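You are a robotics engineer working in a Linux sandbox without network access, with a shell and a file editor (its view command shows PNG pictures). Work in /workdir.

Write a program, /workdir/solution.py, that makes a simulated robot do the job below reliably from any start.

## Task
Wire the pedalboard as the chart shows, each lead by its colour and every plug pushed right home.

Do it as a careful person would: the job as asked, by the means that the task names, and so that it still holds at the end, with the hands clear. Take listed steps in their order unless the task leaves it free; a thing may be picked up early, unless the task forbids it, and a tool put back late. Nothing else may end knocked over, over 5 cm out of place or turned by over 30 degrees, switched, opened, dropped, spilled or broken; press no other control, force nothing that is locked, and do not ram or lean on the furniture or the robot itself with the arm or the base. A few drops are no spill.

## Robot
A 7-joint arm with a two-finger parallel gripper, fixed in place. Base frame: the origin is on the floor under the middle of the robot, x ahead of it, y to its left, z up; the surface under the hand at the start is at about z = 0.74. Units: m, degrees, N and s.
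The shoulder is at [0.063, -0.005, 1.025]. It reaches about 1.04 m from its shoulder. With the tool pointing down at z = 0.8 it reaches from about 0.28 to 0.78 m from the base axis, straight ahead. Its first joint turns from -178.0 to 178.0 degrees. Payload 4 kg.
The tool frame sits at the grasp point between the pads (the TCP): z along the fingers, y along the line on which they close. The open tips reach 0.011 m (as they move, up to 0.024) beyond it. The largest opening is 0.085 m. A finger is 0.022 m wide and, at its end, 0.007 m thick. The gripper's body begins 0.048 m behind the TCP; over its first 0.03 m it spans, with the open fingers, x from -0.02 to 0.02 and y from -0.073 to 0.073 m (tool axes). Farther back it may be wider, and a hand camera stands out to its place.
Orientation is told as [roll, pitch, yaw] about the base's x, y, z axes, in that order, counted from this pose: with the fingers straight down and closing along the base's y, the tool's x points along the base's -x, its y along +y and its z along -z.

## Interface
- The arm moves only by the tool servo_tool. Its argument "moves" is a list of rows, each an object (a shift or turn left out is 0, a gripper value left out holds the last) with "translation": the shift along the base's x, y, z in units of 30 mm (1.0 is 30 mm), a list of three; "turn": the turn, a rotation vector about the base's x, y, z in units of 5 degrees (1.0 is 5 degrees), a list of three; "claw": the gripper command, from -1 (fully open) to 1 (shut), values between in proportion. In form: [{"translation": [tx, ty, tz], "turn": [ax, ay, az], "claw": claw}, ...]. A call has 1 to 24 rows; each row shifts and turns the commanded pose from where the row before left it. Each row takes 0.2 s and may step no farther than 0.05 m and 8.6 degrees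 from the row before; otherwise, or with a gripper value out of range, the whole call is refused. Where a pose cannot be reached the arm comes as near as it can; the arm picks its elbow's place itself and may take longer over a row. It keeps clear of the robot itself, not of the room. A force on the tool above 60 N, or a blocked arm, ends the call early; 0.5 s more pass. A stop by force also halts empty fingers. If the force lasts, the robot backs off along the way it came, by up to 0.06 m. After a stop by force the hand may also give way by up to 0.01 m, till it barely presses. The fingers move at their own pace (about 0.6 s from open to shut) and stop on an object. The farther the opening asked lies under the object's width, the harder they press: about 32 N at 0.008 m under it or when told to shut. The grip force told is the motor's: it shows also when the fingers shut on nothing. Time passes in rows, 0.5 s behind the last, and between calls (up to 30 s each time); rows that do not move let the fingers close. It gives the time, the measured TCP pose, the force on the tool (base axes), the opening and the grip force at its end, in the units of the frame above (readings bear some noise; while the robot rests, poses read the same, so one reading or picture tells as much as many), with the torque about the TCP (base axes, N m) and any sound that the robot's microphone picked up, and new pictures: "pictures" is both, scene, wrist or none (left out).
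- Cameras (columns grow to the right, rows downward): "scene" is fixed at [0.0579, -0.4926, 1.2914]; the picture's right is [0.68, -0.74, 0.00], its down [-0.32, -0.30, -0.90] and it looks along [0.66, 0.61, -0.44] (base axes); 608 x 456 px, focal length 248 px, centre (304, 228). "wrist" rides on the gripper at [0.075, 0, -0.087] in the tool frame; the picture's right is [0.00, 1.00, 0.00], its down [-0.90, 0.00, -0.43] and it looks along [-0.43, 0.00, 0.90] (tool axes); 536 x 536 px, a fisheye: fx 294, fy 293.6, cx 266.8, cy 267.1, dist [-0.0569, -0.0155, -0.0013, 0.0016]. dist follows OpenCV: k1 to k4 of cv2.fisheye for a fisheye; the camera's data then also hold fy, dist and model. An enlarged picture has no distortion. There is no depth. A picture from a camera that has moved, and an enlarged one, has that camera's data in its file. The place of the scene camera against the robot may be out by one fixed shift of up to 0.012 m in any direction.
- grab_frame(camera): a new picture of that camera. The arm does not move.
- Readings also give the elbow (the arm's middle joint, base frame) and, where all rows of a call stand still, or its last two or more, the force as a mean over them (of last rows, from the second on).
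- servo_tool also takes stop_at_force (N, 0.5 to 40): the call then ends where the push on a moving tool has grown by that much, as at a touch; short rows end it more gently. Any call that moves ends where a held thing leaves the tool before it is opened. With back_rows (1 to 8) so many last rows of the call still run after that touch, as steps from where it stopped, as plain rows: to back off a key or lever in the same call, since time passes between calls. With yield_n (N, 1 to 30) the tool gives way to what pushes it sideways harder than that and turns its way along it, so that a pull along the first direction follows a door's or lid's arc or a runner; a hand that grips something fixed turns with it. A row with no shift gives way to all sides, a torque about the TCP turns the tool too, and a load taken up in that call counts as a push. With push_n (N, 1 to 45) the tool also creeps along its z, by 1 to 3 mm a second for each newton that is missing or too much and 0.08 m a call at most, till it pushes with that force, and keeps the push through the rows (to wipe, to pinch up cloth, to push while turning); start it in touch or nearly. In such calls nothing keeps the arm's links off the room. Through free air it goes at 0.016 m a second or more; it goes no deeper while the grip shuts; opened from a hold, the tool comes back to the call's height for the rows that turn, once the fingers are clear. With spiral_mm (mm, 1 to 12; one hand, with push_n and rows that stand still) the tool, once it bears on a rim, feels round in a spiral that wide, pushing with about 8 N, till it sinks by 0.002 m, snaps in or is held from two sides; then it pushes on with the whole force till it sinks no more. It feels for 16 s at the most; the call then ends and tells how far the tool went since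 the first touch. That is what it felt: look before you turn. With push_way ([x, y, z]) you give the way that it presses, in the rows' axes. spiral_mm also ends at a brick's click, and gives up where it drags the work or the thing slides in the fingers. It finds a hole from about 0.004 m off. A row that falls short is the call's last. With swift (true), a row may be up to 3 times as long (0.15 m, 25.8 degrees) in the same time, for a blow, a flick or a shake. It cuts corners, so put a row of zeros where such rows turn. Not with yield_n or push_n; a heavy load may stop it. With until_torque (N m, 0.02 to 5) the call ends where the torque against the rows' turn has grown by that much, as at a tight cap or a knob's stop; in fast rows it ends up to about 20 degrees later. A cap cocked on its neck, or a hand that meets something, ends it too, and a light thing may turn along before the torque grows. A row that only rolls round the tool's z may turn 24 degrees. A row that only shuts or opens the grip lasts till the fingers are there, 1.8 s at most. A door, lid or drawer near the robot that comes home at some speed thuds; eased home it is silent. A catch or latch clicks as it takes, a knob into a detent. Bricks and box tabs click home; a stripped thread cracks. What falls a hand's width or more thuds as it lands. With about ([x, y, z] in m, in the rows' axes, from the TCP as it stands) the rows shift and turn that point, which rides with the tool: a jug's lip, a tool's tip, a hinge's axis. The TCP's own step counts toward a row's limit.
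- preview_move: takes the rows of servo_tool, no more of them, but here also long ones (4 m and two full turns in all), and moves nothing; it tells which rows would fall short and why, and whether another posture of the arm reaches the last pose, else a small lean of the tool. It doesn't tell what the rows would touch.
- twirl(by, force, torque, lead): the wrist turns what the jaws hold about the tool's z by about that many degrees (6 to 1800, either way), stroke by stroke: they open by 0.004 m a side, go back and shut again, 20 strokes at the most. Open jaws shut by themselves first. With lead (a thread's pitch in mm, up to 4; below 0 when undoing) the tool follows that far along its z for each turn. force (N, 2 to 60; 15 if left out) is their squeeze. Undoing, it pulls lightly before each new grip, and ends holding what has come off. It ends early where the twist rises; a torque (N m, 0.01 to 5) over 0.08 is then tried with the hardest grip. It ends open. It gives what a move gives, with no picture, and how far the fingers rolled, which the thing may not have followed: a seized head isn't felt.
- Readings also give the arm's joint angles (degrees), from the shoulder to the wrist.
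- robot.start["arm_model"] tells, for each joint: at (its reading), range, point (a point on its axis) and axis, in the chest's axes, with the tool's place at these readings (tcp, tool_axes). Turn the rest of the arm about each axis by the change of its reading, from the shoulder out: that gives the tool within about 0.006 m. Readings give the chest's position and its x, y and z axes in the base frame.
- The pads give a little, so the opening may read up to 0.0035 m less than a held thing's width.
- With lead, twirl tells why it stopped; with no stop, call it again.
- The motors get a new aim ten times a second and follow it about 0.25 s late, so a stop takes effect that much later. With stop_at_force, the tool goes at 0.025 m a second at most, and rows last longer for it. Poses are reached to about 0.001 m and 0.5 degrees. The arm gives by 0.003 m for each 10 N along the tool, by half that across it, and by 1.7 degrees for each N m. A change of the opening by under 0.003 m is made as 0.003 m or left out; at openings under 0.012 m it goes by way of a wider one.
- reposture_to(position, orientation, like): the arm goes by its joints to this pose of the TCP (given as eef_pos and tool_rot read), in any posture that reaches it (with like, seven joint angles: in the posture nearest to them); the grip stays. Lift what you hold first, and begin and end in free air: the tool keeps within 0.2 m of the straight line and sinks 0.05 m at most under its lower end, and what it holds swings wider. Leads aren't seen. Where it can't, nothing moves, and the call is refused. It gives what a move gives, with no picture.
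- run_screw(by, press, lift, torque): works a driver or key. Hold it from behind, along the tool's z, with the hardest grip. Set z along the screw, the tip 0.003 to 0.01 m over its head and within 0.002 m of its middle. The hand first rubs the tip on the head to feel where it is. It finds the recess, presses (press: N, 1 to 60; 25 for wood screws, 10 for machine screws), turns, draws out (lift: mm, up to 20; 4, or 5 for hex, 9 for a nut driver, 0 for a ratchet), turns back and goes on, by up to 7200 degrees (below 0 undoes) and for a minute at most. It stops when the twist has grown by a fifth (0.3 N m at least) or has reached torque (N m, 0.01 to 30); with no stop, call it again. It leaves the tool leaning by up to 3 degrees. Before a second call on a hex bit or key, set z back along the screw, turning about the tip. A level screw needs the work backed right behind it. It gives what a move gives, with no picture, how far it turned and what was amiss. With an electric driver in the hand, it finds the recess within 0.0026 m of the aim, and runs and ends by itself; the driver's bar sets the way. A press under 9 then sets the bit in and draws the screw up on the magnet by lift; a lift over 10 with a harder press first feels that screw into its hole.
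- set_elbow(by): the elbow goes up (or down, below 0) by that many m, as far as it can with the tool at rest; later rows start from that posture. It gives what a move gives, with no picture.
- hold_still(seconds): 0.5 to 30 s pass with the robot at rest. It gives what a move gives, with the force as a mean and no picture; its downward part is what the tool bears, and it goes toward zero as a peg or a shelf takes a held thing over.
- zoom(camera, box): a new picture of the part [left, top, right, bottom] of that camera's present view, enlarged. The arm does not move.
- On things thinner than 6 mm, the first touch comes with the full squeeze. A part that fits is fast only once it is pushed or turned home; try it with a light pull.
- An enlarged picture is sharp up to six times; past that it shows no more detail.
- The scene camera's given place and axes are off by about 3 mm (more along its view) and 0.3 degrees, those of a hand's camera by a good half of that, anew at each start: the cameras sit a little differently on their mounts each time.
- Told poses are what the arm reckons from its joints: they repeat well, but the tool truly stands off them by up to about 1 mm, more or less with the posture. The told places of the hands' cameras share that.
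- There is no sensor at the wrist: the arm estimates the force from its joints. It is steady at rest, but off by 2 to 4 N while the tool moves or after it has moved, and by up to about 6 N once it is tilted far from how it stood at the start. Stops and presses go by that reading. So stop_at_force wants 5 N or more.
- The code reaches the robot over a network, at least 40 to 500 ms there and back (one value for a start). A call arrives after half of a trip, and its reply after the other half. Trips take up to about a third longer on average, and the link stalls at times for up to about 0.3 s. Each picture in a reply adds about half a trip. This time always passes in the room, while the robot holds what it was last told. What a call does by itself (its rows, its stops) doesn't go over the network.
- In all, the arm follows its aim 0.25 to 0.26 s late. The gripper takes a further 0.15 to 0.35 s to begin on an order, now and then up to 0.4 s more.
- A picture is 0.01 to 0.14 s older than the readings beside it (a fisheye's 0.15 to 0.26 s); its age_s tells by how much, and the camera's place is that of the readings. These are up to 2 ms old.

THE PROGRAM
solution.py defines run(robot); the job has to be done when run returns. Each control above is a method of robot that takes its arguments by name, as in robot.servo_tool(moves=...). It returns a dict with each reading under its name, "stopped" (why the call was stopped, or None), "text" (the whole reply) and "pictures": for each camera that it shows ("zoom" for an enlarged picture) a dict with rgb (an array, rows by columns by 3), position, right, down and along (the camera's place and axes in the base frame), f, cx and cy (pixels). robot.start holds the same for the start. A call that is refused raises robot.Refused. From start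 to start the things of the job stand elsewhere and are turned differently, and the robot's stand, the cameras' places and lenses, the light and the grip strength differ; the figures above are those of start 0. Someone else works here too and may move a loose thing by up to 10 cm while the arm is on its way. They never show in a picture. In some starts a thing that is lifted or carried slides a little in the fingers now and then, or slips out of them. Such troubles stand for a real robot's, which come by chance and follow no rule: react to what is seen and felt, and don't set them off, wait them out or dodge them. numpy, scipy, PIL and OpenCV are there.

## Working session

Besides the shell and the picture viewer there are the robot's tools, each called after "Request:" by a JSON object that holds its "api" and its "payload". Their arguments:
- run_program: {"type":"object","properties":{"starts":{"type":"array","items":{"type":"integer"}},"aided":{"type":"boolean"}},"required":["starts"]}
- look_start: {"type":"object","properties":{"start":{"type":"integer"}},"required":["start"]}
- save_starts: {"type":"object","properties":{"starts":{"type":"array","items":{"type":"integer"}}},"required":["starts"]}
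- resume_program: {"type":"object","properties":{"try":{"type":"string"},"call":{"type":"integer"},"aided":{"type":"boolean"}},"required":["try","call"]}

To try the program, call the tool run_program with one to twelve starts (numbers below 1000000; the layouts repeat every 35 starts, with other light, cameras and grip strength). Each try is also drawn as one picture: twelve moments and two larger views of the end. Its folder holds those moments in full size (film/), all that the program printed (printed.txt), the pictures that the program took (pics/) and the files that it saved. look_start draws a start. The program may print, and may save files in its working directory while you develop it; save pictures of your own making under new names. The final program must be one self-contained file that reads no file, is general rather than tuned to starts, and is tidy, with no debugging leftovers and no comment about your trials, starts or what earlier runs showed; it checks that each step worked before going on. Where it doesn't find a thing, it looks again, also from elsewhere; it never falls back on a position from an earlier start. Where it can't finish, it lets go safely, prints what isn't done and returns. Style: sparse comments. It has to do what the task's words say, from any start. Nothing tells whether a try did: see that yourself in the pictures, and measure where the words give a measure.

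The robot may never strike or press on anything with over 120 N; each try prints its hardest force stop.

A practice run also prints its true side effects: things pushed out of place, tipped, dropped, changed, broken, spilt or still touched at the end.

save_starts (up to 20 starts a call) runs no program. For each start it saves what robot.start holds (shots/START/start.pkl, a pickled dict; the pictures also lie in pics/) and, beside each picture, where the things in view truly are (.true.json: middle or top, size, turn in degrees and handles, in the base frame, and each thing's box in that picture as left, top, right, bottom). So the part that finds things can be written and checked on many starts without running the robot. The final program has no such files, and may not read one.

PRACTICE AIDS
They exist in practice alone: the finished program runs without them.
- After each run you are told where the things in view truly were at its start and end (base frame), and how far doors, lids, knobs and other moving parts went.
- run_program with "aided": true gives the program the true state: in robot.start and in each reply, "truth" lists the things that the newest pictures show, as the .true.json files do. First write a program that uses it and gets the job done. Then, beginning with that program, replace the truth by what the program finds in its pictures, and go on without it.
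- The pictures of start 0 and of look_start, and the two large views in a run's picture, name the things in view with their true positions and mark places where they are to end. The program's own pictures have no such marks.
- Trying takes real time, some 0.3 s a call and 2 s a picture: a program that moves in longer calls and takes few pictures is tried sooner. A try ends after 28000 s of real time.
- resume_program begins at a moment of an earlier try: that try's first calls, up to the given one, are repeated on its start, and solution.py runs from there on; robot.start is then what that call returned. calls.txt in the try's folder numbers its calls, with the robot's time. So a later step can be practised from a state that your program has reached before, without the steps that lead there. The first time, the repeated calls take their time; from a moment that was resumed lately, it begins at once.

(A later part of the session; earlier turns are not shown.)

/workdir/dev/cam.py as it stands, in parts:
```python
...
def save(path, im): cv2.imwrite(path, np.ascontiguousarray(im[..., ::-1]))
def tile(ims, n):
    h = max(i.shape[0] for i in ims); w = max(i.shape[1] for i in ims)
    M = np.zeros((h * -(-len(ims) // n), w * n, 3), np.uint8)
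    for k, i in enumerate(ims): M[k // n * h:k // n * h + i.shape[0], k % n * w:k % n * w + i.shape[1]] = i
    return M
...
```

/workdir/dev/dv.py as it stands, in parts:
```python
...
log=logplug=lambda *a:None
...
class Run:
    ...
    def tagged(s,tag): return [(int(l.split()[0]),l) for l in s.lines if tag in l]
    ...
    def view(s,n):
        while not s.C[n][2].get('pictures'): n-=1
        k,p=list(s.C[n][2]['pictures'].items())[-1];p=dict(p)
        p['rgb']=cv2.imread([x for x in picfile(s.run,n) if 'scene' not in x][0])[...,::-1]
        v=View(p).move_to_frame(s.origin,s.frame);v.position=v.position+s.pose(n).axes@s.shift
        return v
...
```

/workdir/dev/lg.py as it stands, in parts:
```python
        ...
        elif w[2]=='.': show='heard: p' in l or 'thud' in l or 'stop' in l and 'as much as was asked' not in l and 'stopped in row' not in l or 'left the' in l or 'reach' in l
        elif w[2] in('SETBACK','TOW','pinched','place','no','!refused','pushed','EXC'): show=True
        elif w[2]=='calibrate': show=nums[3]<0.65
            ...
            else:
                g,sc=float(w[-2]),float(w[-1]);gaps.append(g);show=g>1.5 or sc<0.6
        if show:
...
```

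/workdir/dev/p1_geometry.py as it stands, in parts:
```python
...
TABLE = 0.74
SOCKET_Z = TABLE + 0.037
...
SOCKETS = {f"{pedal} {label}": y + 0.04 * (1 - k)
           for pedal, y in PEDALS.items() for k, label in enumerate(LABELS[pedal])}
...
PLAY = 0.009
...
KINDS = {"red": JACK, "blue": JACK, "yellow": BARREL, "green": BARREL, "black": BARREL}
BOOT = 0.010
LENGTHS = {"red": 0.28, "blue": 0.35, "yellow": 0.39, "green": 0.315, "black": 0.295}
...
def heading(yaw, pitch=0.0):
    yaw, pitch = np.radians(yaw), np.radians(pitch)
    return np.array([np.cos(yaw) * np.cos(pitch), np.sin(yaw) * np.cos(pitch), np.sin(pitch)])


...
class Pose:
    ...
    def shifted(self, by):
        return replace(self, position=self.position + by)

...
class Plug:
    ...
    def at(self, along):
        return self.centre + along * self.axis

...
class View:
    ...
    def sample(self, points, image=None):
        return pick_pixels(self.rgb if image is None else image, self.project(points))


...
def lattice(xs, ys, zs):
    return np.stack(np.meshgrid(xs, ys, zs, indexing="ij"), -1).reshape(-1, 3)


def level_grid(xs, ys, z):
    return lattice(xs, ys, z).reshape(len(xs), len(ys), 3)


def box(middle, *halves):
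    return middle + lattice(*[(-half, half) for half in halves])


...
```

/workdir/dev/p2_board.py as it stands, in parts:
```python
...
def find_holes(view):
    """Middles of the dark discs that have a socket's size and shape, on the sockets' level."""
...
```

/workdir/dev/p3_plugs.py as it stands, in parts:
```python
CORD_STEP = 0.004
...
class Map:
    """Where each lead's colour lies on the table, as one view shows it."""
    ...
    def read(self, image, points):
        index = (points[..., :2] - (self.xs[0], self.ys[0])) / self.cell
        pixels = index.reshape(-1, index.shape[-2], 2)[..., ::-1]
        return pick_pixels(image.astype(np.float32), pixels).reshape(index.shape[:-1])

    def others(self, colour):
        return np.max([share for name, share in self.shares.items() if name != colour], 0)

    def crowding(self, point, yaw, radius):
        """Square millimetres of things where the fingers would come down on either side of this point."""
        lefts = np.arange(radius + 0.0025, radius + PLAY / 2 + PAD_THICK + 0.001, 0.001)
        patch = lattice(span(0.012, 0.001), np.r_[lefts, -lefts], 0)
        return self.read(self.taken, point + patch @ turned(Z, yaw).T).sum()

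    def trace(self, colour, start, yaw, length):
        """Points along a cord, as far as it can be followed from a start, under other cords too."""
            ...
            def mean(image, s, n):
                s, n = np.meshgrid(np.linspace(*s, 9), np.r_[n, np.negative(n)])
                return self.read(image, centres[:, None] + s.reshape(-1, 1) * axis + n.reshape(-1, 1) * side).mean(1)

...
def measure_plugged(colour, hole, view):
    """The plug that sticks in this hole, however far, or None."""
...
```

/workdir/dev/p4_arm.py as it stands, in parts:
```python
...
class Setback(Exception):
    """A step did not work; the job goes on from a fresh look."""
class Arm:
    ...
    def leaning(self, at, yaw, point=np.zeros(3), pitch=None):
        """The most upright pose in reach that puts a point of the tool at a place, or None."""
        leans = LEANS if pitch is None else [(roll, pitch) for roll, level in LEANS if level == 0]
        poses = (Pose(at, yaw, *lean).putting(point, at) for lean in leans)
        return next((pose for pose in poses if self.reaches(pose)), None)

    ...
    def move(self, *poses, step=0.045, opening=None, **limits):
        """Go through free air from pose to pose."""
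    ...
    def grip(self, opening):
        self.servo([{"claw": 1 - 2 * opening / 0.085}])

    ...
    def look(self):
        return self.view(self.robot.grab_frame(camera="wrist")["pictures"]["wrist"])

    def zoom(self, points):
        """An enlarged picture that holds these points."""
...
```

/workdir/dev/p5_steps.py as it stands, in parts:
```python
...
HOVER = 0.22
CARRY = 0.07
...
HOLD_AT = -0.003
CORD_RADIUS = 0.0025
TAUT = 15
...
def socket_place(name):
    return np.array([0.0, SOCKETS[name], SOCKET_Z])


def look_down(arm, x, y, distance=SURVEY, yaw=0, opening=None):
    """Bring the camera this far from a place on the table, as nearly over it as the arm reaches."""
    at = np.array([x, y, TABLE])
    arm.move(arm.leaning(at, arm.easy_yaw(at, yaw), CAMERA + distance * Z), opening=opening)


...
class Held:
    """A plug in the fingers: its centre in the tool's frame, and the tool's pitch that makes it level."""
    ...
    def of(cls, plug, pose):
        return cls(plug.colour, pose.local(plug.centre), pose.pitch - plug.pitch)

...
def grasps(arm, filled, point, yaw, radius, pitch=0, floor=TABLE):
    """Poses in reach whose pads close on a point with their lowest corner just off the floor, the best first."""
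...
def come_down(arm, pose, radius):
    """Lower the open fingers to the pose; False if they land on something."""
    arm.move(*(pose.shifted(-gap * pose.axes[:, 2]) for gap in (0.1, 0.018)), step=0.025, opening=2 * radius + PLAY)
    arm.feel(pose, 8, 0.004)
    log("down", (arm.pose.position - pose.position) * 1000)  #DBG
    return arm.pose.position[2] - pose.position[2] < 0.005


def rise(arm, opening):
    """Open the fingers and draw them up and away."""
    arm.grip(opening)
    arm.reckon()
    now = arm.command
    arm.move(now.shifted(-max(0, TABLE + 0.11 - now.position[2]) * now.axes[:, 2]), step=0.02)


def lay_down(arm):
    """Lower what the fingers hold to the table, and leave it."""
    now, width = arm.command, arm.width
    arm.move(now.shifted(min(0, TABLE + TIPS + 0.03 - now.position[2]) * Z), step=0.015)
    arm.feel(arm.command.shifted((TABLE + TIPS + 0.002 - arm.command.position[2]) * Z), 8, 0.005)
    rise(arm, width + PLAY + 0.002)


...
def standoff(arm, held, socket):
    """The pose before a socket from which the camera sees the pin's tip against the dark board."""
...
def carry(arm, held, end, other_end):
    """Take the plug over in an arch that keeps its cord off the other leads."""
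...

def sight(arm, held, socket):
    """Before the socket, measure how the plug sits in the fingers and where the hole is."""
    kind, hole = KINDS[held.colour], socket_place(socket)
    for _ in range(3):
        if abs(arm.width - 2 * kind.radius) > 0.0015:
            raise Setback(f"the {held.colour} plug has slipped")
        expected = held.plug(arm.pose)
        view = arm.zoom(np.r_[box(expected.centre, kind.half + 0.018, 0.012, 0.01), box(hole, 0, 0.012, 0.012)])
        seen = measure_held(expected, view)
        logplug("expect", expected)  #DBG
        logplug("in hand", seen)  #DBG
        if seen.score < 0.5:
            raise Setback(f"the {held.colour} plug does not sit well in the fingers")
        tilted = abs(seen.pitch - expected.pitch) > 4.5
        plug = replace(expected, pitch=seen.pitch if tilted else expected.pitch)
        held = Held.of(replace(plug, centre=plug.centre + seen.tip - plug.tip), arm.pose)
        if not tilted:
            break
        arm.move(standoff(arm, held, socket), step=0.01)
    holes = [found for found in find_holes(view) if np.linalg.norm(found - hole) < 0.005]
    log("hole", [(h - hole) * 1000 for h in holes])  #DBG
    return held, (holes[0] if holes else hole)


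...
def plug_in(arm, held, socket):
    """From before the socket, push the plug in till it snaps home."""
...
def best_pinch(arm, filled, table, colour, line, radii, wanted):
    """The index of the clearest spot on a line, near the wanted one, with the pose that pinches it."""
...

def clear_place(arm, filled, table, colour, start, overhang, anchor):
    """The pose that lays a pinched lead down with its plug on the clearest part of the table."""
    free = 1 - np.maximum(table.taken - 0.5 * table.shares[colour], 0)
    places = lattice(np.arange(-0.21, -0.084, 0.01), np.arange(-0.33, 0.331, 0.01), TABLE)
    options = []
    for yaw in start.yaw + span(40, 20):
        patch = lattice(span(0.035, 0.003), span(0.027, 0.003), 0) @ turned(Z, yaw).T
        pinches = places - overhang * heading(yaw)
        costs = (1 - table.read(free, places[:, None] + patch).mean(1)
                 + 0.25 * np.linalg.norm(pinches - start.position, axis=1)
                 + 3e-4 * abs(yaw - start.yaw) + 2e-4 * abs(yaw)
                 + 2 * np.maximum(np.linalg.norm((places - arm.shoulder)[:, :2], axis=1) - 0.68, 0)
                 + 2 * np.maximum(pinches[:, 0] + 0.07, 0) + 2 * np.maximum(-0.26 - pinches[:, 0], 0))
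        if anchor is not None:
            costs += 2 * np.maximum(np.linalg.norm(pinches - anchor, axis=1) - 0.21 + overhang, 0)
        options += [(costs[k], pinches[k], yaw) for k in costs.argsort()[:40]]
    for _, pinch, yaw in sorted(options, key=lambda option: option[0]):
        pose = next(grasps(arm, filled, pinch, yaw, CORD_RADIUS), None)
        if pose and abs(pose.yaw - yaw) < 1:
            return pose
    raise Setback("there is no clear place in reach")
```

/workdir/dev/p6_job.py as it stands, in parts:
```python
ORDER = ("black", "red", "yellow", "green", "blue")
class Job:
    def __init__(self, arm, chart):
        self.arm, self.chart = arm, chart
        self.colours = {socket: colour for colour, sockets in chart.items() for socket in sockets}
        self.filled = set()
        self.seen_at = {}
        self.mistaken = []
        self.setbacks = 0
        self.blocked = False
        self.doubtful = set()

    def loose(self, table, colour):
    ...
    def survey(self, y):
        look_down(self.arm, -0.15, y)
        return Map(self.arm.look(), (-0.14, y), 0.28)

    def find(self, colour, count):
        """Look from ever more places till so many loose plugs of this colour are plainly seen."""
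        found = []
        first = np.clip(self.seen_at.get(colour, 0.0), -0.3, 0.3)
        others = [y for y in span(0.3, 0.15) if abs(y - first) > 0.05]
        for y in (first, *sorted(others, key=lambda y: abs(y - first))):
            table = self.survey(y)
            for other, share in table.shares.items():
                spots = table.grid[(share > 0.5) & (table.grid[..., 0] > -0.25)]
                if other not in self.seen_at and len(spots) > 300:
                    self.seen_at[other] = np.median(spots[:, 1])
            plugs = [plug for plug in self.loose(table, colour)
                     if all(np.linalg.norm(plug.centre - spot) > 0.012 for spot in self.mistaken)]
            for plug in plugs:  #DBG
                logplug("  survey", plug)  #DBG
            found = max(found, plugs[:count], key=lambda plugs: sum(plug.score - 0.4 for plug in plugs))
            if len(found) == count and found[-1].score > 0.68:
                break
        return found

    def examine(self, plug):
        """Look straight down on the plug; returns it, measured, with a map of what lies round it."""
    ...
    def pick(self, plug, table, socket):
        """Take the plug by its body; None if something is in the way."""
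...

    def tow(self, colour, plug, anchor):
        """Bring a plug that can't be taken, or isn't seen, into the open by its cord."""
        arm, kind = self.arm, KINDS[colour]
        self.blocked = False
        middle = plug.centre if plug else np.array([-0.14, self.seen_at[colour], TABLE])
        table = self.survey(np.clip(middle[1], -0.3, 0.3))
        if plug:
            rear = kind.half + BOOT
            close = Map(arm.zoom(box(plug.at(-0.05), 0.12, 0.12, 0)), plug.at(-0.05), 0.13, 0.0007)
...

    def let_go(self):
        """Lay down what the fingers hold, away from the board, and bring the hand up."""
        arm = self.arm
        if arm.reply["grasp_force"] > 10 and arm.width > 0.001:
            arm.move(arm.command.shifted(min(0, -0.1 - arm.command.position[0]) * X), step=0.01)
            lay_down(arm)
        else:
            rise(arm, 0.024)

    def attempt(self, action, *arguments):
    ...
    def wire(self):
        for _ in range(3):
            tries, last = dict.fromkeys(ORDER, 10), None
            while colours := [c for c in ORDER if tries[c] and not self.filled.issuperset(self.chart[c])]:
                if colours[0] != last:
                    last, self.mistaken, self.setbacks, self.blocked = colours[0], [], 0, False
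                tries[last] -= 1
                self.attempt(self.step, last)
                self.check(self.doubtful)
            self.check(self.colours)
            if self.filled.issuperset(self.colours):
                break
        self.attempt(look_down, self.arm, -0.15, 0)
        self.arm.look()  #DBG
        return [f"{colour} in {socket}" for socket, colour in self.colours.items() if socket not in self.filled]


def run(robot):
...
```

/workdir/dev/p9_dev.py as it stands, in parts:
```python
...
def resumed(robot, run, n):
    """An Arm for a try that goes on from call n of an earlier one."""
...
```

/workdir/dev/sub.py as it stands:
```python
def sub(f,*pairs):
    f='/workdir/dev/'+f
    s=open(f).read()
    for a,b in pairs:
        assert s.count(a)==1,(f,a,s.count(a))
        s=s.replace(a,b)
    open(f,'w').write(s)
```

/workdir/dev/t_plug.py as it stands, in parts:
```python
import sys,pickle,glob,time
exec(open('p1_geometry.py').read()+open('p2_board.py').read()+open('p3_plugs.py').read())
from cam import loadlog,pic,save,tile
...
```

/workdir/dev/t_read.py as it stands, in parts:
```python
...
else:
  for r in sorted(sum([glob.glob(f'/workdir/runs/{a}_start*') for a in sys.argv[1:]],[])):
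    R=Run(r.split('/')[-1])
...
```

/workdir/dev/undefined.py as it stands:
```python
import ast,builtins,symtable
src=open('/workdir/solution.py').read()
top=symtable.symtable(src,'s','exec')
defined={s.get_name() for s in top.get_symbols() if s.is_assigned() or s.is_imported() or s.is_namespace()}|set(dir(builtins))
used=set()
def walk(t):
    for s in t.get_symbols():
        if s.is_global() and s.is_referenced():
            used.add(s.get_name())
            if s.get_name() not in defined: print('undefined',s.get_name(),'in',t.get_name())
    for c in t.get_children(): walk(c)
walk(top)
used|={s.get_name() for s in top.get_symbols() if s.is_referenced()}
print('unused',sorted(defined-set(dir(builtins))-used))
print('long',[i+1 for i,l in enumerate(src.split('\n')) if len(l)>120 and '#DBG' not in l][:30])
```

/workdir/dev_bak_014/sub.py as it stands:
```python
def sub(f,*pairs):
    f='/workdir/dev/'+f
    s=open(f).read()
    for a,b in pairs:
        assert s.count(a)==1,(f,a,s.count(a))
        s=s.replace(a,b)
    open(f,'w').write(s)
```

View /workdir/pics/a.png

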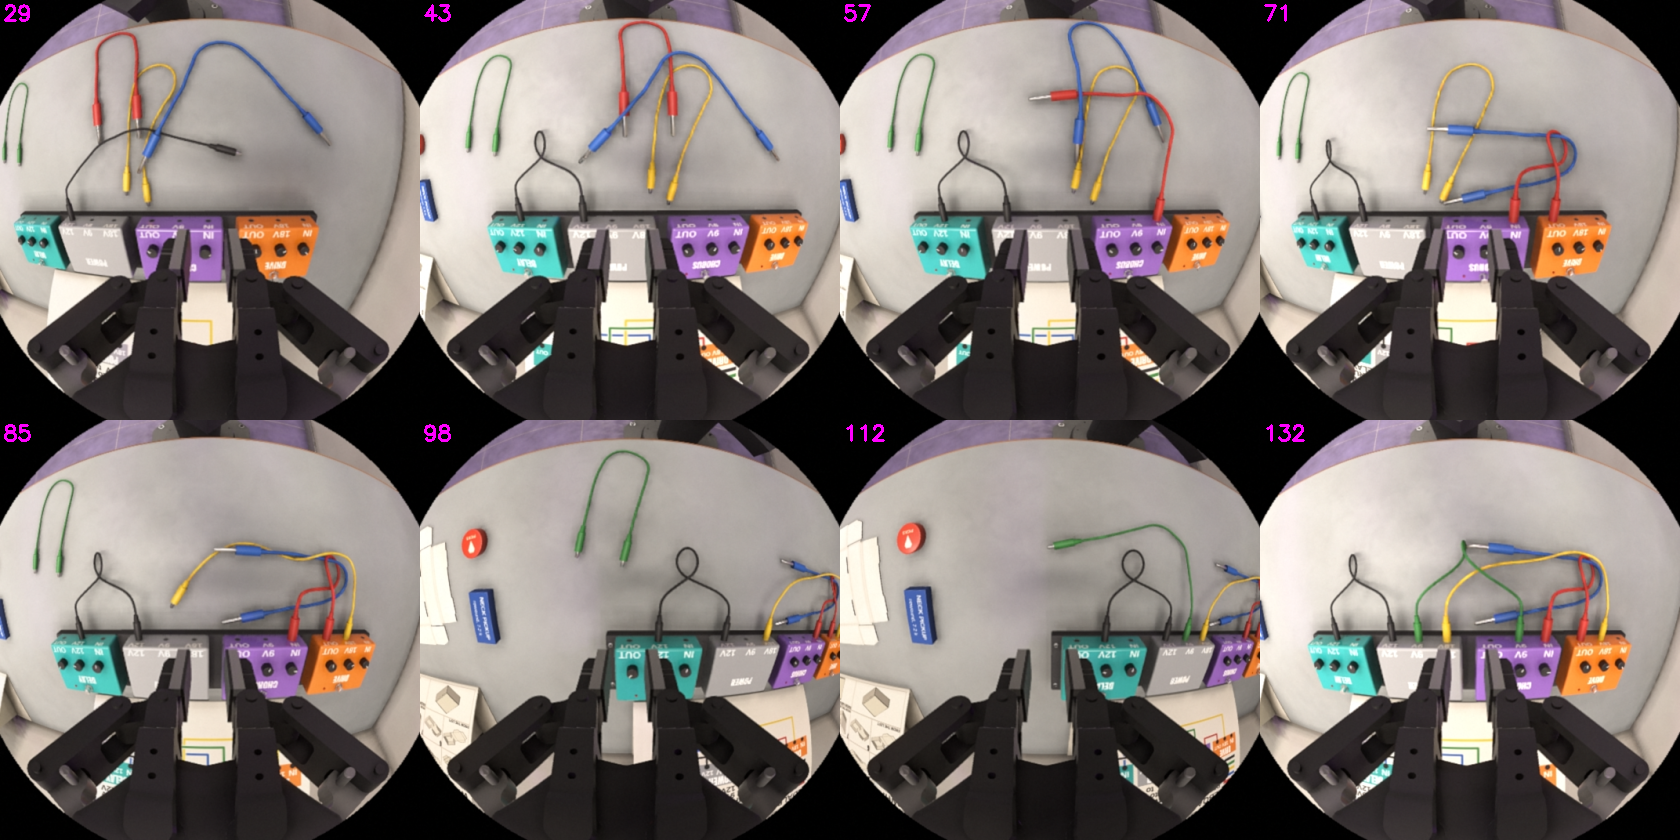

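```bash
cd /workdir/dev; python3 - <<'EOF'
from sub import sub
sub('p3_plugs.py',
('''    def crowding(self''','''    def lying_over(self, colour):
        """The colours that fill breaks in this colour's lead."""
        count, labels, stats, _ = cv2.connectedComponentsWithStats(np.uint8(self.shares[colour] > 0.4))
        pieces = [k for k in range(1, count) if stats[k, cv2.CC_STAT_AREA] * self.cell ** 2 > 3e-5]
        near = [cv2.distanceTransform(np.uint8(labels != k), cv2.DIST_L2, 3) * self.cell for k in pieces]
        breaks = np.sort(near, 0)[:2].sum(0) < 0.02 if len(pieces) > 1 else False
        log("over", colour, {name: round((share * breaks).sum()) for name, share in self.shares.items() if name != colour and (share * breaks).sum() > 2})  #DBG
        return [name for name, share in self.shares.items()
                if name != colour and (share * breaks).sum() * self.cell ** 2 > 1.5e-5]

    def crowding(self'''))
EOF
cat > t_over.py <<'EOF'
import dv
from dv import *
ims=[]
for r in sorted(sum([glob.glob(f'/workdir/runs/{a}_start*') for a in sys.argv[1:]],[])):
    R=Run(r.split('/')[-1]);seen=set()
    for n,l in R.tagged('STEP'):
        c=l.split()[3]
        if c in seen: continue
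        seen.add(c)
        v=R.view(n);m=Map(v,(-0.14,v.position[1]),0.28)
        L=[];dv.log=lambda *a:L.append(a)
        o=m.lying_over(c)
        d={k:x for k,x in L[0][2].items() if k not in seen}
        if d or c=='black':
            print(R.run,n,c,d)
            ys=np.median(m.grid[m.shares[c]>0.5][:,1])
            im=v.sample(level_grid(np.arange(0.02,-0.33,-0.0014),np.arange(ys+0.15,ys-0.15,-0.0014),TABLE)).copy()
            cv2.putText(im,f'{R.run[9:]} {c} {d}'.replace("'",""),(2,12),0,0.4,(255,0,255),1);ims.append(im)
save('/workdir/pics/a.png',tile(ims,8))
EOF
python3 t_over.py 013 014 017 | grep -v "{}"
```

```text
013_start14 12 black {'red': 117, 'yellow': 106}
013_start25 12 black {'yellow': 43}
013_start4 12 black {'yellow': 133}
014_start38 12 black {'red': 119, 'blue': 137}
014_start42 12 black {'blue': 138}
014_start42 108 yellow {'blue': 200}
014_start44 40 red {'yellow': 119}
014_start46 12 black {'red': 77}
017_start47 15 black {'blue': 119}
017_start47 43 red {'blue': 87}
017_start47 71 yellow {'blue': 136}
017_start48 15 black {'red': 130}
017_start54 15 black {'yellow': 430}
017_start54 45 red {'yellow': 278}
017_start55 15 black {'red': 128}
017_start56 15 black {'red': 78}
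```

View /workdir/pics/a.png

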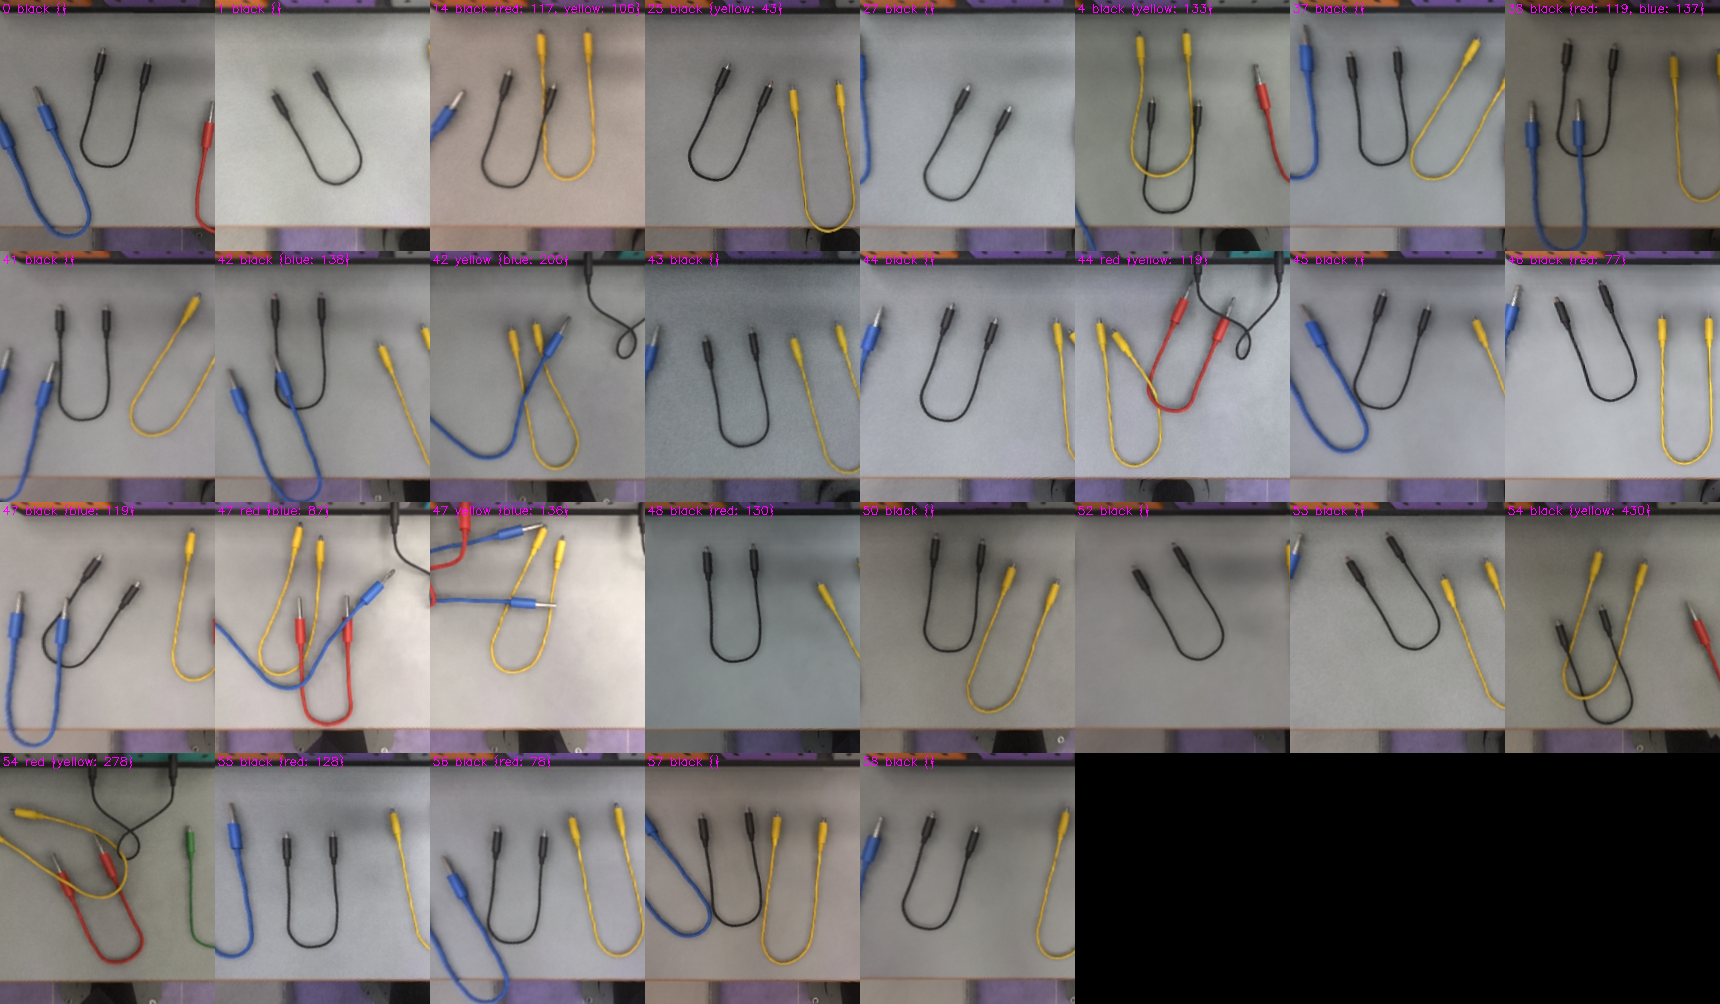

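```bash
cd /workdir/dev; python3 - <<'EOF'
from sub import sub
sub('p3_plugs.py',
('''        count, labels, stats, _ = cv2.connectedComponentsWithStats(np.uint8(self.shares[colour] > 0.4))
        pieces = [k for k in range(1, count) if stats[k, cv2.CC_STAT_AREA] * self.cell ** 2 > 3e-5]
''','''        lead = np.uint8((self.shares[colour] > 0.4) & (self.grid[..., 0] > -0.28))
        count, labels, stats, _ = cv2.connectedComponentsWithStats(lead)
        pieces = [k for k in range(1, count) if stats[k, cv2.CC_STAT_AREA] * self.cell ** 2 > 5e-5]
'''),
("* self.cell ** 2 > 1.5e-5]","* self.cell ** 2 > 6e-5]"))
sub('p5_steps.py',
('''def sight(arm''','''def hoist(arm, held, y):
    """From before a socket, lift the whole lead clear and come back, leaving its other plug in the open at y."""
    start = arm.command
    top = arm.leaning(np.array([-0.16, y, TABLE + LENGTHS[held.colour] + 0.08]), 0, held.centre)
    arm.move(start.shifted(CARRY * Z), top, step=0.03, stop_at_force=TAUT)
    log("hoisted")  #DBG
    arm.look()  #DBG
    arm.robot.grab_frame(camera="scene")  #DBG
    arm.move(start.shifted(CARRY * Z - 0.05 * X), start.shifted(0.04 * Z), start, step=0.03, stop_at_force=TAUT)


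def sight(arm'''),
('''def clear_place(arm, filled, table, colour, start, overhang, anchor):
    """The pose that lays a pinched lead down with its plug on the clearest part of the table."""
    free = 1 - np.maximum(table.taken - 0.5 * table.shares[colour], 0)
    places = lattice(np.arange(-0.21, -0.084, 0.01), np.arange(-0.33, 0.331, 0.01), TABLE)
    options = []
''','''def clear_place(arm, filled, table, colour, start, overhang, anchor, tried):
    """The pose that lays a pinched lead down with its plug on the clearest part of the table not tried yet."""
    free = 1 - np.maximum(table.taken - 0.5 * table.shares[colour], 0)
    places = lattice(np.arange(-0.21, -0.084, 0.01), np.arange(-0.33, 0.331, 0.01), TABLE)
    around = table.read(cv2.GaussianBlur(table.others(colour), (0, 0), 0.025 / table.cell), places)
    options = []
'''),
("""        costs = (1 - table.read(free, places[:, None] + patch).mean(1)
""","""        costs = (1 - table.read(free, places[:, None] + patch).mean(1) + 3 * around
                 + sum(np.linalg.norm(pinches - pose.position, axis=1) < 0.06 for pose in tried)
"""),
("""            costs += 2 * np.maximum(np.linalg.norm(pinches - anchor, axis=1) - 0.21 + overhang, 0)
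""","""            stretch = (np.linalg.norm(pinches - anchor, axis=1) + overhang) / LENGTHS[colour]
            costs += np.maximum(stretch - 0.85, 0) + 0.3 * np.maximum(0.65 - stretch, 0)
"""))
s=open('p6_job.py').read()
a=s.index('    def tow(self');b=s.index('    def let_go(self')
s=s[:a]+'''    def tow(self, plug, anchor):
        """Bring a plug that can't be taken into the open by its cord."""
        arm, colour, kind = self.arm, plug.colour, plug.kind
        self.blocked = False
        table = self.survey(np.clip(plug.centre[1], -0.3, 0.3))
        close = Map(arm.zoom(box(plug.at(-0.05), 0.12, 0.12, 0)), plug.at(-0.05), 0.13, 0.0007)
        body = plug.at(np.arange(kind.half + kind.pin, -kind.half - BOOT, -CORD_STEP)[:, None])
        cord = close.trace(colour, plug.at(-kind.half - BOOT), plug.yaw + 180, 0.12)
        line, radii = np.r_[body, cord], np.repeat([kind.radius, CORD_RADIUS], [len(body), len(cord)])
        crossings = np.flatnonzero(close.read(close.others(colour), line[:-6]) > 0.6)
        spots = list(best_pinch(arm, self.filled, close, colour, line, radii, max([len(body) + 2, *(crossings + 4)])))
        if not spots:
            raise Setback(f"the {colour} lead can't be pinched anywhere")
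        k, pose = spots[min(3 * (self.setbacks // 2), len(spots) - 1)]
        overhang = max(k * CORD_STEP - kind.pin - kind.half, 0)
        end = clear_place(arm, self.filled, table, colour, pose, overhang, anchor, self.tows)
        log("TOW", colour, k, pose.position * 1000, pose.yaw, crossings)  #DBG
        log("place", end.position * 1000, end.yaw)  #DBG
        come_down(arm, pose.shifted(-0.002 * Z), radii[k])
        arm.grip(0)
        log("pinched", arm.width * 1000)  #DBG
        if not 0.001 < arm.width < 2 * radii[max(k - 5, 0)] + 0.002:
            rise(arm, arm.width + PLAY)
            raise Setback(f"the fingers did not close on the {colour} lead alone")
        pulls = np.arange(max([1, *(crossings[crossings < k] + 3)])) * CORD_STEP
        if anchor is not None:
            spans = np.linalg.norm(pose.position - np.outer(pulls, heading(pose.yaw)) - anchor, axis=1)
            pulls = pulls[spans <= max(spans[0], LENGTHS[colour] - overhang)]
        drawn = pose.shifted(0.004 * Z - pulls[-1] * heading(pose.yaw))
        drawn.position[:2] = np.clip(drawn.position[:2], (-0.3, -0.37), (max(pose.position[0], -0.06), 0.35))
        self.tows.append(end)
        arm.move(drawn, drawn.shifted(CARRY * Z), end.shifted(CARRY * Z + 0.015 * heading(end.yaw)),
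                 end.shifted(0.02 * Z), step=0.02, stop_at_force=TAUT)
        lay_down(arm)
        self.seen_at[colour] = (end.position + 0.03 * heading(end.yaw))[1]
        self.mistaken = []

    def lay_anew(self, socket):
        """Free a lead's loose end by lifting the lead from its seated one."""
        colour = self.colours[socket]
        log("ANEW", socket)  #DBG
        self.forget_troubles()
        plug, _ = self.view_socket(socket)
        held = plug and self.unplug(plug, socket)
        if not held:
            raise Setback(f"the {colour} plug in {socket} can't be taken")
        self.seen_at[colour] = SOCKETS[socket] - 0.2 * np.sign(SOCKETS[socket])
        hoist(self.arm, held, self.seen_at[colour])
        self.seat(held, socket)

    def step(self, colour):
        """Seat one more plug of this lead, or clear the way for that."""
        arm = self.arm
        empty = [name for name in self.chart[colour] if name not in self.filled]
        seated = next((name for name in self.chart[colour] if name in self.filled), None)
        troubles = len(self.tows) + self.setbacks
        plugs, table = self.find(colour, len(empty))
        if not plugs:
            self.mistaken = []
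            if any(self.inspect(name) for name in empty):
                return None
        if seated and (not plugs or troubles >= 3):
            return self.lay_anew(seated)
        if not plugs:
            raise Setback(f"no {colour} plug was found")
        if not seated and self.give_way(colour, table):
            return None
        middle = np.mean([plug.centre[1] for plug in plugs])
        near, far = (pick(empty, key=lambda name: abs(SOCKETS[name] - middle)) for pick in (min, max))
        spans = max(np.linalg.norm(plug.centre - socket_place(far)) for plug in plugs) < LENGTHS[colour] - 0.06
        socket = far if spans else near
        plugs.sort(key=lambda plug: abs(plug.centre[1] - SOCKETS[socket]), reverse=troubles % 5 >= 3)
        anchor = socket_place(seated) if seated else None
        log("STEP", colour, socket)  #DBG
        self.seen_at[colour] = plugs[0].centre[1]
        plug, table = self.examine(plugs[0])
        held = not self.blocked and self.pick(plug, table, socket)
        if not held:
            return self.tow(plug, anchor)
        carry(arm, held, standoff(arm, held, socket), anchor if seated else plugs[-1].centre)
        self.seen_at[colour] = SOCKETS[socket]
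        self.seat(held, socket)
        self.seen_at[colour] = np.clip(plugs[-1].centre[1], SOCKETS[socket] - 0.22, SOCKETS[socket] + 0.22)
        self.forget_troubles()

    def give_way(self, colour, table):
        """Let a loose lead that lies on this one go first, once for each pair, so that it isn't dragged along."""
        for upper in table.lying_over(colour):
            if not self.wired(upper) and {upper, colour} not in self.swapped:
                log("SWAP", upper, colour)  #DBG
                self.swapped.append({upper, colour})
                self.order.remove(upper)
                self.order.insert(self.order.index(colour), upper)
                return True
        return False

    def seat(self, held, socket):
        self.doubtful.add(socket)
        plug_in(self.arm, held, socket)
        self.doubtful.discard(socket)
        self.filled.add(socket)
        rise(self.arm, 2 * KINDS[held.colour].radius + PLAY)

    def unplug(self, plug, socket):
        """Take a plug that sticks in this socket and draw it out; None if the fingers can't get at it."""
        arm, radius = self.arm, plug.kind.radius
        pose = next(grasps(arm, self.filled - {socket}, plug.at(HOLD_AT), 0, radius, 12, SOCKET_Z - 0.009), None)
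        if not (pose and come_down(arm, pose, radius)):
            rise(arm, 2 * radius + PLAY)
            return None
        held = Held.of(plug, arm.pose)
        self.filled.discard(socket)
        arm.grip(0)
        arm.move(standoff(arm, held, socket), step=0.005)
        return held

    def view_socket(self, socket):
        """The plug that sticks in this socket, if any, and whether the plug or the bare hole was seen."""
        arm, hole = self.arm, socket_place(socket)
        for x, y in ((-0.08, -0.03), (-0.11, 0.05), (-0.11, -0.05)):
            look_down(arm, x, hole[1] + y, HOVER + 0.03)
            view = arm.zoom(box(hole - 0.035 * X, 0.045, 0.02, 0))
            plug = measure_plugged(self.colours[socket], hole, view)
            if plug or any(np.linalg.norm(found - hole) < 0.005 for found in find_holes(view)):
                return plug, True
        log("seat unseen", socket)  #DBG
        return None, False

    def inspect(self, socket):
        """See whether a plug is right home in this socket; one that is only partly in is plugged in anew."""
        plug, seen = self.view_socket(socket)
        log("seat", socket, plug and -plug.at(plug.kind.half)[0] * 1000, plug and plug.score)  #DBG
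        home = plug and socket in self.filled and plug.at(plug.kind.half)[0] > -0.0025
        if seen and not home:
            self.filled.discard(socket)
            held = plug and self.unplug(plug, socket)
            if held:
                self.seat(held, socket)
        return socket in self.filled

'''+s[b:]
open('p6_job.py','w').write(s)
sub('p6_job.py',
('''        self.filled = set()
        self.seen_at = {}
        self.mistaken = []
        self.setbacks = 0
        self.blocked = False
        self.doubtful = set()
''','''        self.order, self.swapped = list(ORDER), []
        self.filled, self.doubtful = set(), set()
        self.seen_at = {}
        self.forget_troubles()

    def forget_troubles(self):
        self.mistaken, self.tows, self.setbacks, self.blocked = [], [], 0, False

    def wired(self, colour):
        return self.filled.issuperset(self.chart[colour])
'''),
('''        """Look from ever more places till so many loose plugs of this colour are plainly seen."""
        found = []
''','''        """Look from ever more places till so many loose plugs of this colour are plainly seen, and map them."""
        found, best = [], None
'''),
('''            found = max(found, plugs[:count], key=lambda plugs: sum(plug.score - 0.4 for plug in plugs))
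''','''            if sum(plug.score - 0.4 for plug in plugs[:count]) > sum(plug.score - 0.4 for plug in found):
                found, best = plugs[:count], table
'''),
("        return found\n","        return found, best\n"),
('''            while colours := [c for c in ORDER if tries[c] and not self.filled.issuperset(self.chart[c])]:
                if colours[0] != last:
                    last, self.mistaken, self.setbacks, self.blocked = colours[0], [], 0, False
                tries[last] -= 1
                self.attempt(self.step, last)
''','''            while colour := next((name for name in self.order if tries[name] and not self.wired(name)), None):
                if colour != last:
                    self.forget_troubles()
                last = colour
                tries[colour] -= 1
                self.attempt(self.step, colour)
'''),
("dict.fromkeys(ORDER, 10)","dict.fromkeys(ORDER, 12)"))
sub('lg.py',("'pushed','EXC')","'pushed','EXC','ANEW','SWAP')"))
EOF
cat > x_res.py <<'EOF'


def run(robot):
    arm = resumed(robot, RES[0], RES[1])
    job = Job(arm, {'red': ['DRIVE OUT', 'CHORUS IN'], 'blue': ['CHORUS OUT', 'DELAY IN'], 'yellow': ['DRIVE 18V', 'POWER 18V'], 'green': ['CHORUS 9V', 'POWER 9V'], 'black': ['POWER 12V', 'DELAY 12V']})
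    job.filled = set(job.colours) - set(RES[2])
    job.seen_at.update(RES[3])
    print(job.wire())
EOF
echo 'RES = ("017_start47", 144, ["CHORUS OUT"], {"blue": 0.05})' > x_par.py
python3 t_over.py 013 014 017 | grep -v "{}"; python3 build.py final; python3 undefined.py; python3 build.py x_res.py x_par.py; awk '$1>=142 && $1<=146' ../runs/017_start47/log.txt | cut -c1-100;  awk '$1>=169 && $1<=173' ../runs/017_start54/log.txt | cut -c1-100
```

```text
013_start14 12 black {'red': 117, 'yellow': 106}
013_start4 12 black {'yellow': 133}
014_start38 12 black {'blue': 137}
014_start42 12 black {'blue': 138}
014_start42 108 yellow {'blue': 200}
014_start44 40 red {'yellow': 119}
014_start46 12 black {'red': 77}
017_start47 15 black {'blue': 119}
017_start47 43 red {'blue': 87}
017_start47 71 yellow {'blue': 136}
017_start54 15 black {'yellow': 430}
017_start54 45 red {'yellow': 278}
017_start55 15 black {'red': 128}
1312 lines
unused ['LABELS', 'run']
long []
1448 lines
142  436.0       . servo 4  [ -17.2 -169.4  797.8] [-1.5, 0.5, 44.7] F [-1.1  1.  -2.4] w 0.0135 j [
142  436.0 pressed [ 1.85 -0.37 -6.52] heard: snap
143  437.5       . servo 1  [ -16.9 -169.5  798.1] [-1.5, 0.5, 45.2] F [-0.8 -0.1 -1.2] w 0.0227 j [
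144  439.2       . servo 4  [ -16.5 -168.6  850.6] [-1.5, 0.5, 45.2] F [-0.3  0.  -0.8] w 0.0227 j [
145  441.6       . servo 7  [-74.7  50.2 970.4] [0.1, 0.1, 44.8] F [-0.1 -1.   0.2] w 0.0227 j [-52,
146  441.6   survey blue [-17.4  87.4 747. ] yaw -55.0 pitch 0.0 score 0.59 
169  469.0       . servo 4  [-19.5  30.5 795.6] [-0.4, -2.6, 44.9] F [-1.8  1.7 -1.5] w 0.0139 j [-4
169  469.0 pressed [ 1.27 -0.02 -3.56] heard: snap
170  470.2       . servo 1  [-19.5  30.5 795.7] [-0.4, -2.6, 44.9] F [-0.6  1.2 -0.8] w 0.0231 j [-4
171  471.6       . servo 4  [-21.3  31.1 850.7] [-0.3, -2.6, 44.9] F [ 0.8  0.3 -2.4] w 0.0231 j [-4
172  473.8       . servo 7  [-87.6 250.1 973.3] [-0.2, -3.1, 45.1] F [ 0.6 -1.4 -0.3] w 0.0231 j [-4
173  473.8   survey blue [-128.   187.8  747. ] yaw 60.0 pitch 0.0 score 0.86 
173  473.8 STEP blue DELAY IN
 170]
 170]
 169]
 171]
 170]
 172]
 170]
 171]
 172]
 170]
 171]
```

Request:
{"api": "resume_program", "payload": {"try": "017_start47", "call": 144}}

```text
start 47: the program ran to its end; ended at 916 s after 227 calls; force stops 0; side effects: none; picture: runs/018_start47/film.png
truly, at the start (base frame, m): red patch lead middle [0.234, 0.273, 0.744]; red jack plug middle [0.275, 0.364, 0.747], turned -43.0 degrees; red jack plug middle [0.322, 0.32, 0.747], turned -43.0 degrees; blue patch lead middle [0.02, 0.471, 0.744]; blue jack plug middle [0.087, 0.564, 0.747], turned -52.0 degrees; blue jack plug middle [0.126, 0.514, 0.747], turned -52.0 degrees; yellow power lead middle [0.255, 0.378, 0.742]; yellow power plug middle [0.325, 0.469, 0.745], turned -54.0 degrees; yellow power plug middle [0.363, 0.417, 0.745], turned -54.0 degrees; green power lead middle [0.423, 0.121, 0.743]; green power plug middle [0.485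, 0.196, 0.745], turned -59.0 degrees; green power plug middle [0.519, 0.141, 0.745], turned -59.0 degrees; black power lead middle [0.127, 0.495, 0.743]; black power plug middle [0.207, 0.541, 0.745], turned -80.0 degrees; black power plug middle [0.218, 0.478, 0.745], turned -80.0 degrees; pick tin middle [0.631, -0.006, 0.749], turned -45.0 degrees
truly, at the end (base frame, m): red patch lead middle [0.222, 0.512, 0.765]; red jack plug middle [0.307, 0.534, 0.777], turned -45.0 degrees; red jack plug middle [0.265, 0.576, 0.777], turned -45.0 degrees; blue patch lead middle [0.373, 0.369, 0.787]; blue jack plug middle [0.364, 0.477, 0.777], turned 135.0 degrees; blue jack plug middle [0.505, 0.336, 0.777], turned -46.0 degrees; yellow power lead middle [0.257, 0.452, 0.769]; yellow power plug middle [0.232, 0.599, 0.777], turned -44.0 degrees; yellow power plug middle [0.401, 0.43, 0.777], turned 134.0 degrees; green power lead middle [0.327, 0.403, 0.761]; green power plug middle [0.429, 0.401, 0.777], turned -46.0 degrees; green power plug middle [0.331, 0.5, 0.777], turned -42.0 degrees; black power lead middle [0.45, 0.286, 0.761]; black power plug middle [0.529, 0.302, 0.777], turned -45.0 degrees; black power plug middle [0.458, 0.373, 0.777], turned -45.0 degrees; wiring chart middle [0.587, 0.611, 0.873], turned -45.0 degrees
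Trying again: the blue lead can't be pinched anywhere
Trying again: the blue lead can't be pinched anywhere
Trying again: the blue lead can't be pinched anywhere
Trying again: the blue plug is not where it was seen
[]
```

```bash
cd /workdir/dev; cp ../runs/017_start47/frame.pkl /tmp/f.pkl; python3 lg.py 018 -f | cut -c1-130; awk '/ANEW/{f=1} f&&n<22{print;n++}' ../runs/018_start47/log.txt | cut -c1-150
```

```text
== 018_start47
 71  566.9 ANEW DELAY IN
 72  570.3       . servo 5  [  -4.6 -198.9  902.7] [0.1, -0.1, 45.1] F [ 0.6 -0.6  0. ] w 0.0227 j [-52, -139, -74, -16] e 1.29 
 74  573.5       . servo 8  [ -24.8 -169.4  812. ] [0.0, -11.7, 45.3] F [ 1.  -0.7 -1.2] w 0.0227 j [-52, -122, -46, -36] e 1.29 
 75  575.4       . servo 5 8 [ -21.8 -169.4  793.9] [0.1, -11.7, 45.3] F [-0.  -1.7  1.8] w 0.0227 j [-51, -120, -44, -38] e 1.28 
 75  575.4 down [-0.43 -0.04 -0.95]
 76  577.0       . servo 1  [ -22.1 -169.9  795.3] [0.0, -11.7, 45.0] F [-0.1 -2.5  1. ] w 0.014 j [-51, -120, -44, -38] e 1.28 
 77  581.1       . servo 16  [ -95.5 -167.   793.3] [0.2, -11.9, 44.7] F [ 2.7  1.6 -0.4] w 0.014 j [-49, -116, -36, -46] e 1.31 ['heard: pop']
 78  600.6       . servo 18 15 [-163.    30.1 1186.9] [-0.1, -0.1, 45.1] F [ 1.6 -2.3 -1.1] w 0.0135 j [-70, -153, -106, -39] e 1.4 
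 78  600.6 hoisted
 81  622.3       . servo 20 15 [ -95.9 -169.   792.5] [0.1, -11.8, 45.2] F [-0.1 -0.4  0.3] w 0.0135 j [-48, -117, -35, -45] e 1.31 
 82  622.3 expect blue [ -88.6 -169.   775.6] yaw 0.2 pitch 0.1 score 0.00 
 82  622.3 in hand blue [ -89.1 -169.2  773.4] yaw 0.4 pitch 1.4 score 1.00 
 82  622.3 hole [array([ 0.38, -0.49,  0.  ])]
 82  622.3 room 8.15 11.7
 83  625.1       . servo 5  [ -55.7 -169.3  794.5] [0.1, -11.8, 45.2] F [-0.8 -2.5 -0.4] w 0.0135 j [-49, -120, -40, -40] e 1.3 
 84  630.1       . servo 4  [ -20.8 -170.   796. ] [-0.3, -8.9, 44.8] F [-2.9 -3.3  0.2] w 0.0135 j [-50, -124, -48, -34] e 1.27 ['the tool went since
 84  630.1 pressed [ 1.67 -0.02 -1.66] heard: snap
 85  631.8       . servo 1  [ -20.8 -170.   796.1] [-0.3, -8.9, 44.8] F [-2.1 -2.6  0.3] w 0.0235 j [-50, -124, -48, -34] e 1.27 
 86  633.4       . servo 4  [ -28.6 -169.8  849.3] [-0.3, -8.9, 44.8] F [ 1.4 -0.8 -0.4] w 0.0235 j [-54, -129, -53, -31] e 1.3 
 87  635.1       . servo 4  [  -5.  -239.7  902.6] [0.4, -0.1, 44.9] F [-0.9 -1.6  0.5] w 0.0235 j [-56, -136, -77, -13] e 1.28 
 88  635.1 seat DELAY 12V -0.8 0.94
 89  637.0       . servo 2  [  -4.7 -199.8  903. ] [0.0, -0.1, 45.0] F [ 0.2 -0.9  1.6] w 0.0235 j [-56, -137, -76, -17] e 1.28 Traceback (most recent call last):
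  File "/workdir/dev/lg.py", line 17, in <module>
    elif w[2]=='calibrate': show=nums[3]<0.65
                                 ~~~~^^^
IndexError: list index out of range
```

```bash
cd /workdir/dev; sed -i "s/show=nums\[3\]<0.65/show=len(nums)>3 and nums[3]<0.65/; s/gaps.append(g);show=g>1.5/gaps.append(g);show=g>1.5/" lg.py; python3 lg.py 018 | cut -c1-130 | tail -22; ls ../runs/018_start47/pics | grep scene; python3 - <<'EOF'
import glob,cv2,numpy as np
from cam import save,tile
fs=sorted(glob.glob('/workdir/runs/018_start47/pics/*.png'))
k=[i for i,f in enumerate(fs) if 'scene' in f][-1]
ws=[f for f in fs[k+1:] if 'wrist' in f]
sel=[fs[k],fs[k-1],ws[0],ws[-1]]
save('/workdir/pics/a.png',tile([cv2.resize(np.ascontiguousarray(cv2.imread(f)[...,::-1]),(480,440)) for f in sel],4))
EOF
```

```text
 53 536.6 hover blue [-20.4 82.2 747. ] yaw -50.1 pitch -0.0 score 0.44 126
 56 544.2 hover blue [-23.2 89.7 747. ] yaw -50.8 pitch 0.0 score 0.47 194
 59 547.6 SETBACK the blue lead can't be pinched anywhere
 71 566.9 ANEW DELAY IN
 77 581.1 . servo 16 [ -95.5 -167. 793.3] [0.2, -11.9, 44.7] F [ 2.7 1.6 -0.4] w 0.014 j [-49, -116, -36, -46] e 1.31 ['heard: pop
 82 622.3 in hand blue [ -89.1 -169.2 773.4] yaw 0.4 pitch 1.4 score 1.00
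114  668.5 STEP blue CHORUS OUT
116 672.8 SETBACK the blue plug is not where it was seen
130 697.3 seat CHORUS OUT None None
130 697.3 ANEW DELAY IN
136 710.5 . servo 16 [ -95.5 -169.3 794.7] [0.1, -11.9, 44.8] F [ 0.4 -1.2 -0.7] w 0.0135 j [-51, -115, -37, -46] e 1.31 ['heard: 
143 758.8 pressed [-8.85 -0.06 -1.05]
144 760.5 pushed [-8.81 -0.08 -1.44]
178  809.1 STEP blue CHORUS OUT
180 813.2 hover blue [-57.8 -27.2 746.9] yaw -44.3 pitch 0.0 score 0.81 67
180 813.2 cover 9.35
183 816.6 TOW blue 35 [-135. -9.6 765.5] 33.65 [ 0 13 14 15 16 19 20 26 27 31]
183 816.6 place [-197.41 -121.54 765.5 ] 33.65
186 825.1 pinched 4.5
193  848.5 STEP blue CHORUS OUT
195 852.6 hover blue [-137.4 1.3 746.6] yaw 71.3 pitch 0.0 score 0.83 61
   gaps -2.7..-0.1 end 226  915.7 
261_scene.json
261_scene.png
323_scene.json
323_scene.png
```

```bash
cd /workdir/dev; awk '$1>=104 && $1<=130' ../runs/018_start47/log.txt | grep -v "      \." | cut -c1-100; cp /tmp/f.pkl ../runs/018_start47/frame.pkl 2>/dev/null; python3 - <<'EOF'
import glob,cv2,numpy as np
from cam import save,tile
fs=sorted(glob.glob('/workdir/runs/018_start47/pics/*.png'))
sel=[]
for k in [i for i,f in enumerate(fs) if 'scene' in f]:
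    ws=[f for f in fs[k+1:] if 'wrist' in f]
    sel+=[fs[k],fs[k-1],ws[0],ws[2]]
save('/workdir/pics/a.png',tile([cv2.resize(np.ascontiguousarray(cv2.imread(f)[...,::-1]),(460,420)) for f in sel],4))
EOF
```

```text
104  651.2 seat DRIVE 18V -0.86 0.72
108  656.3   survey blue [-24.7 -37.7 747. ] yaw -50.0 pitch 0.0 score 0.65 
110  659.6   survey blue [-27.3 -34.7 747. ] yaw -55.0 pitch 0.0 score 0.68 
114  668.5 STEP blue CHORUS OUT
116  672.8 SETBACK the blue plug is not where it was seen
130  697.3 seat CHORUS OUT None None
130  697.3 ANEW DELAY IN
```

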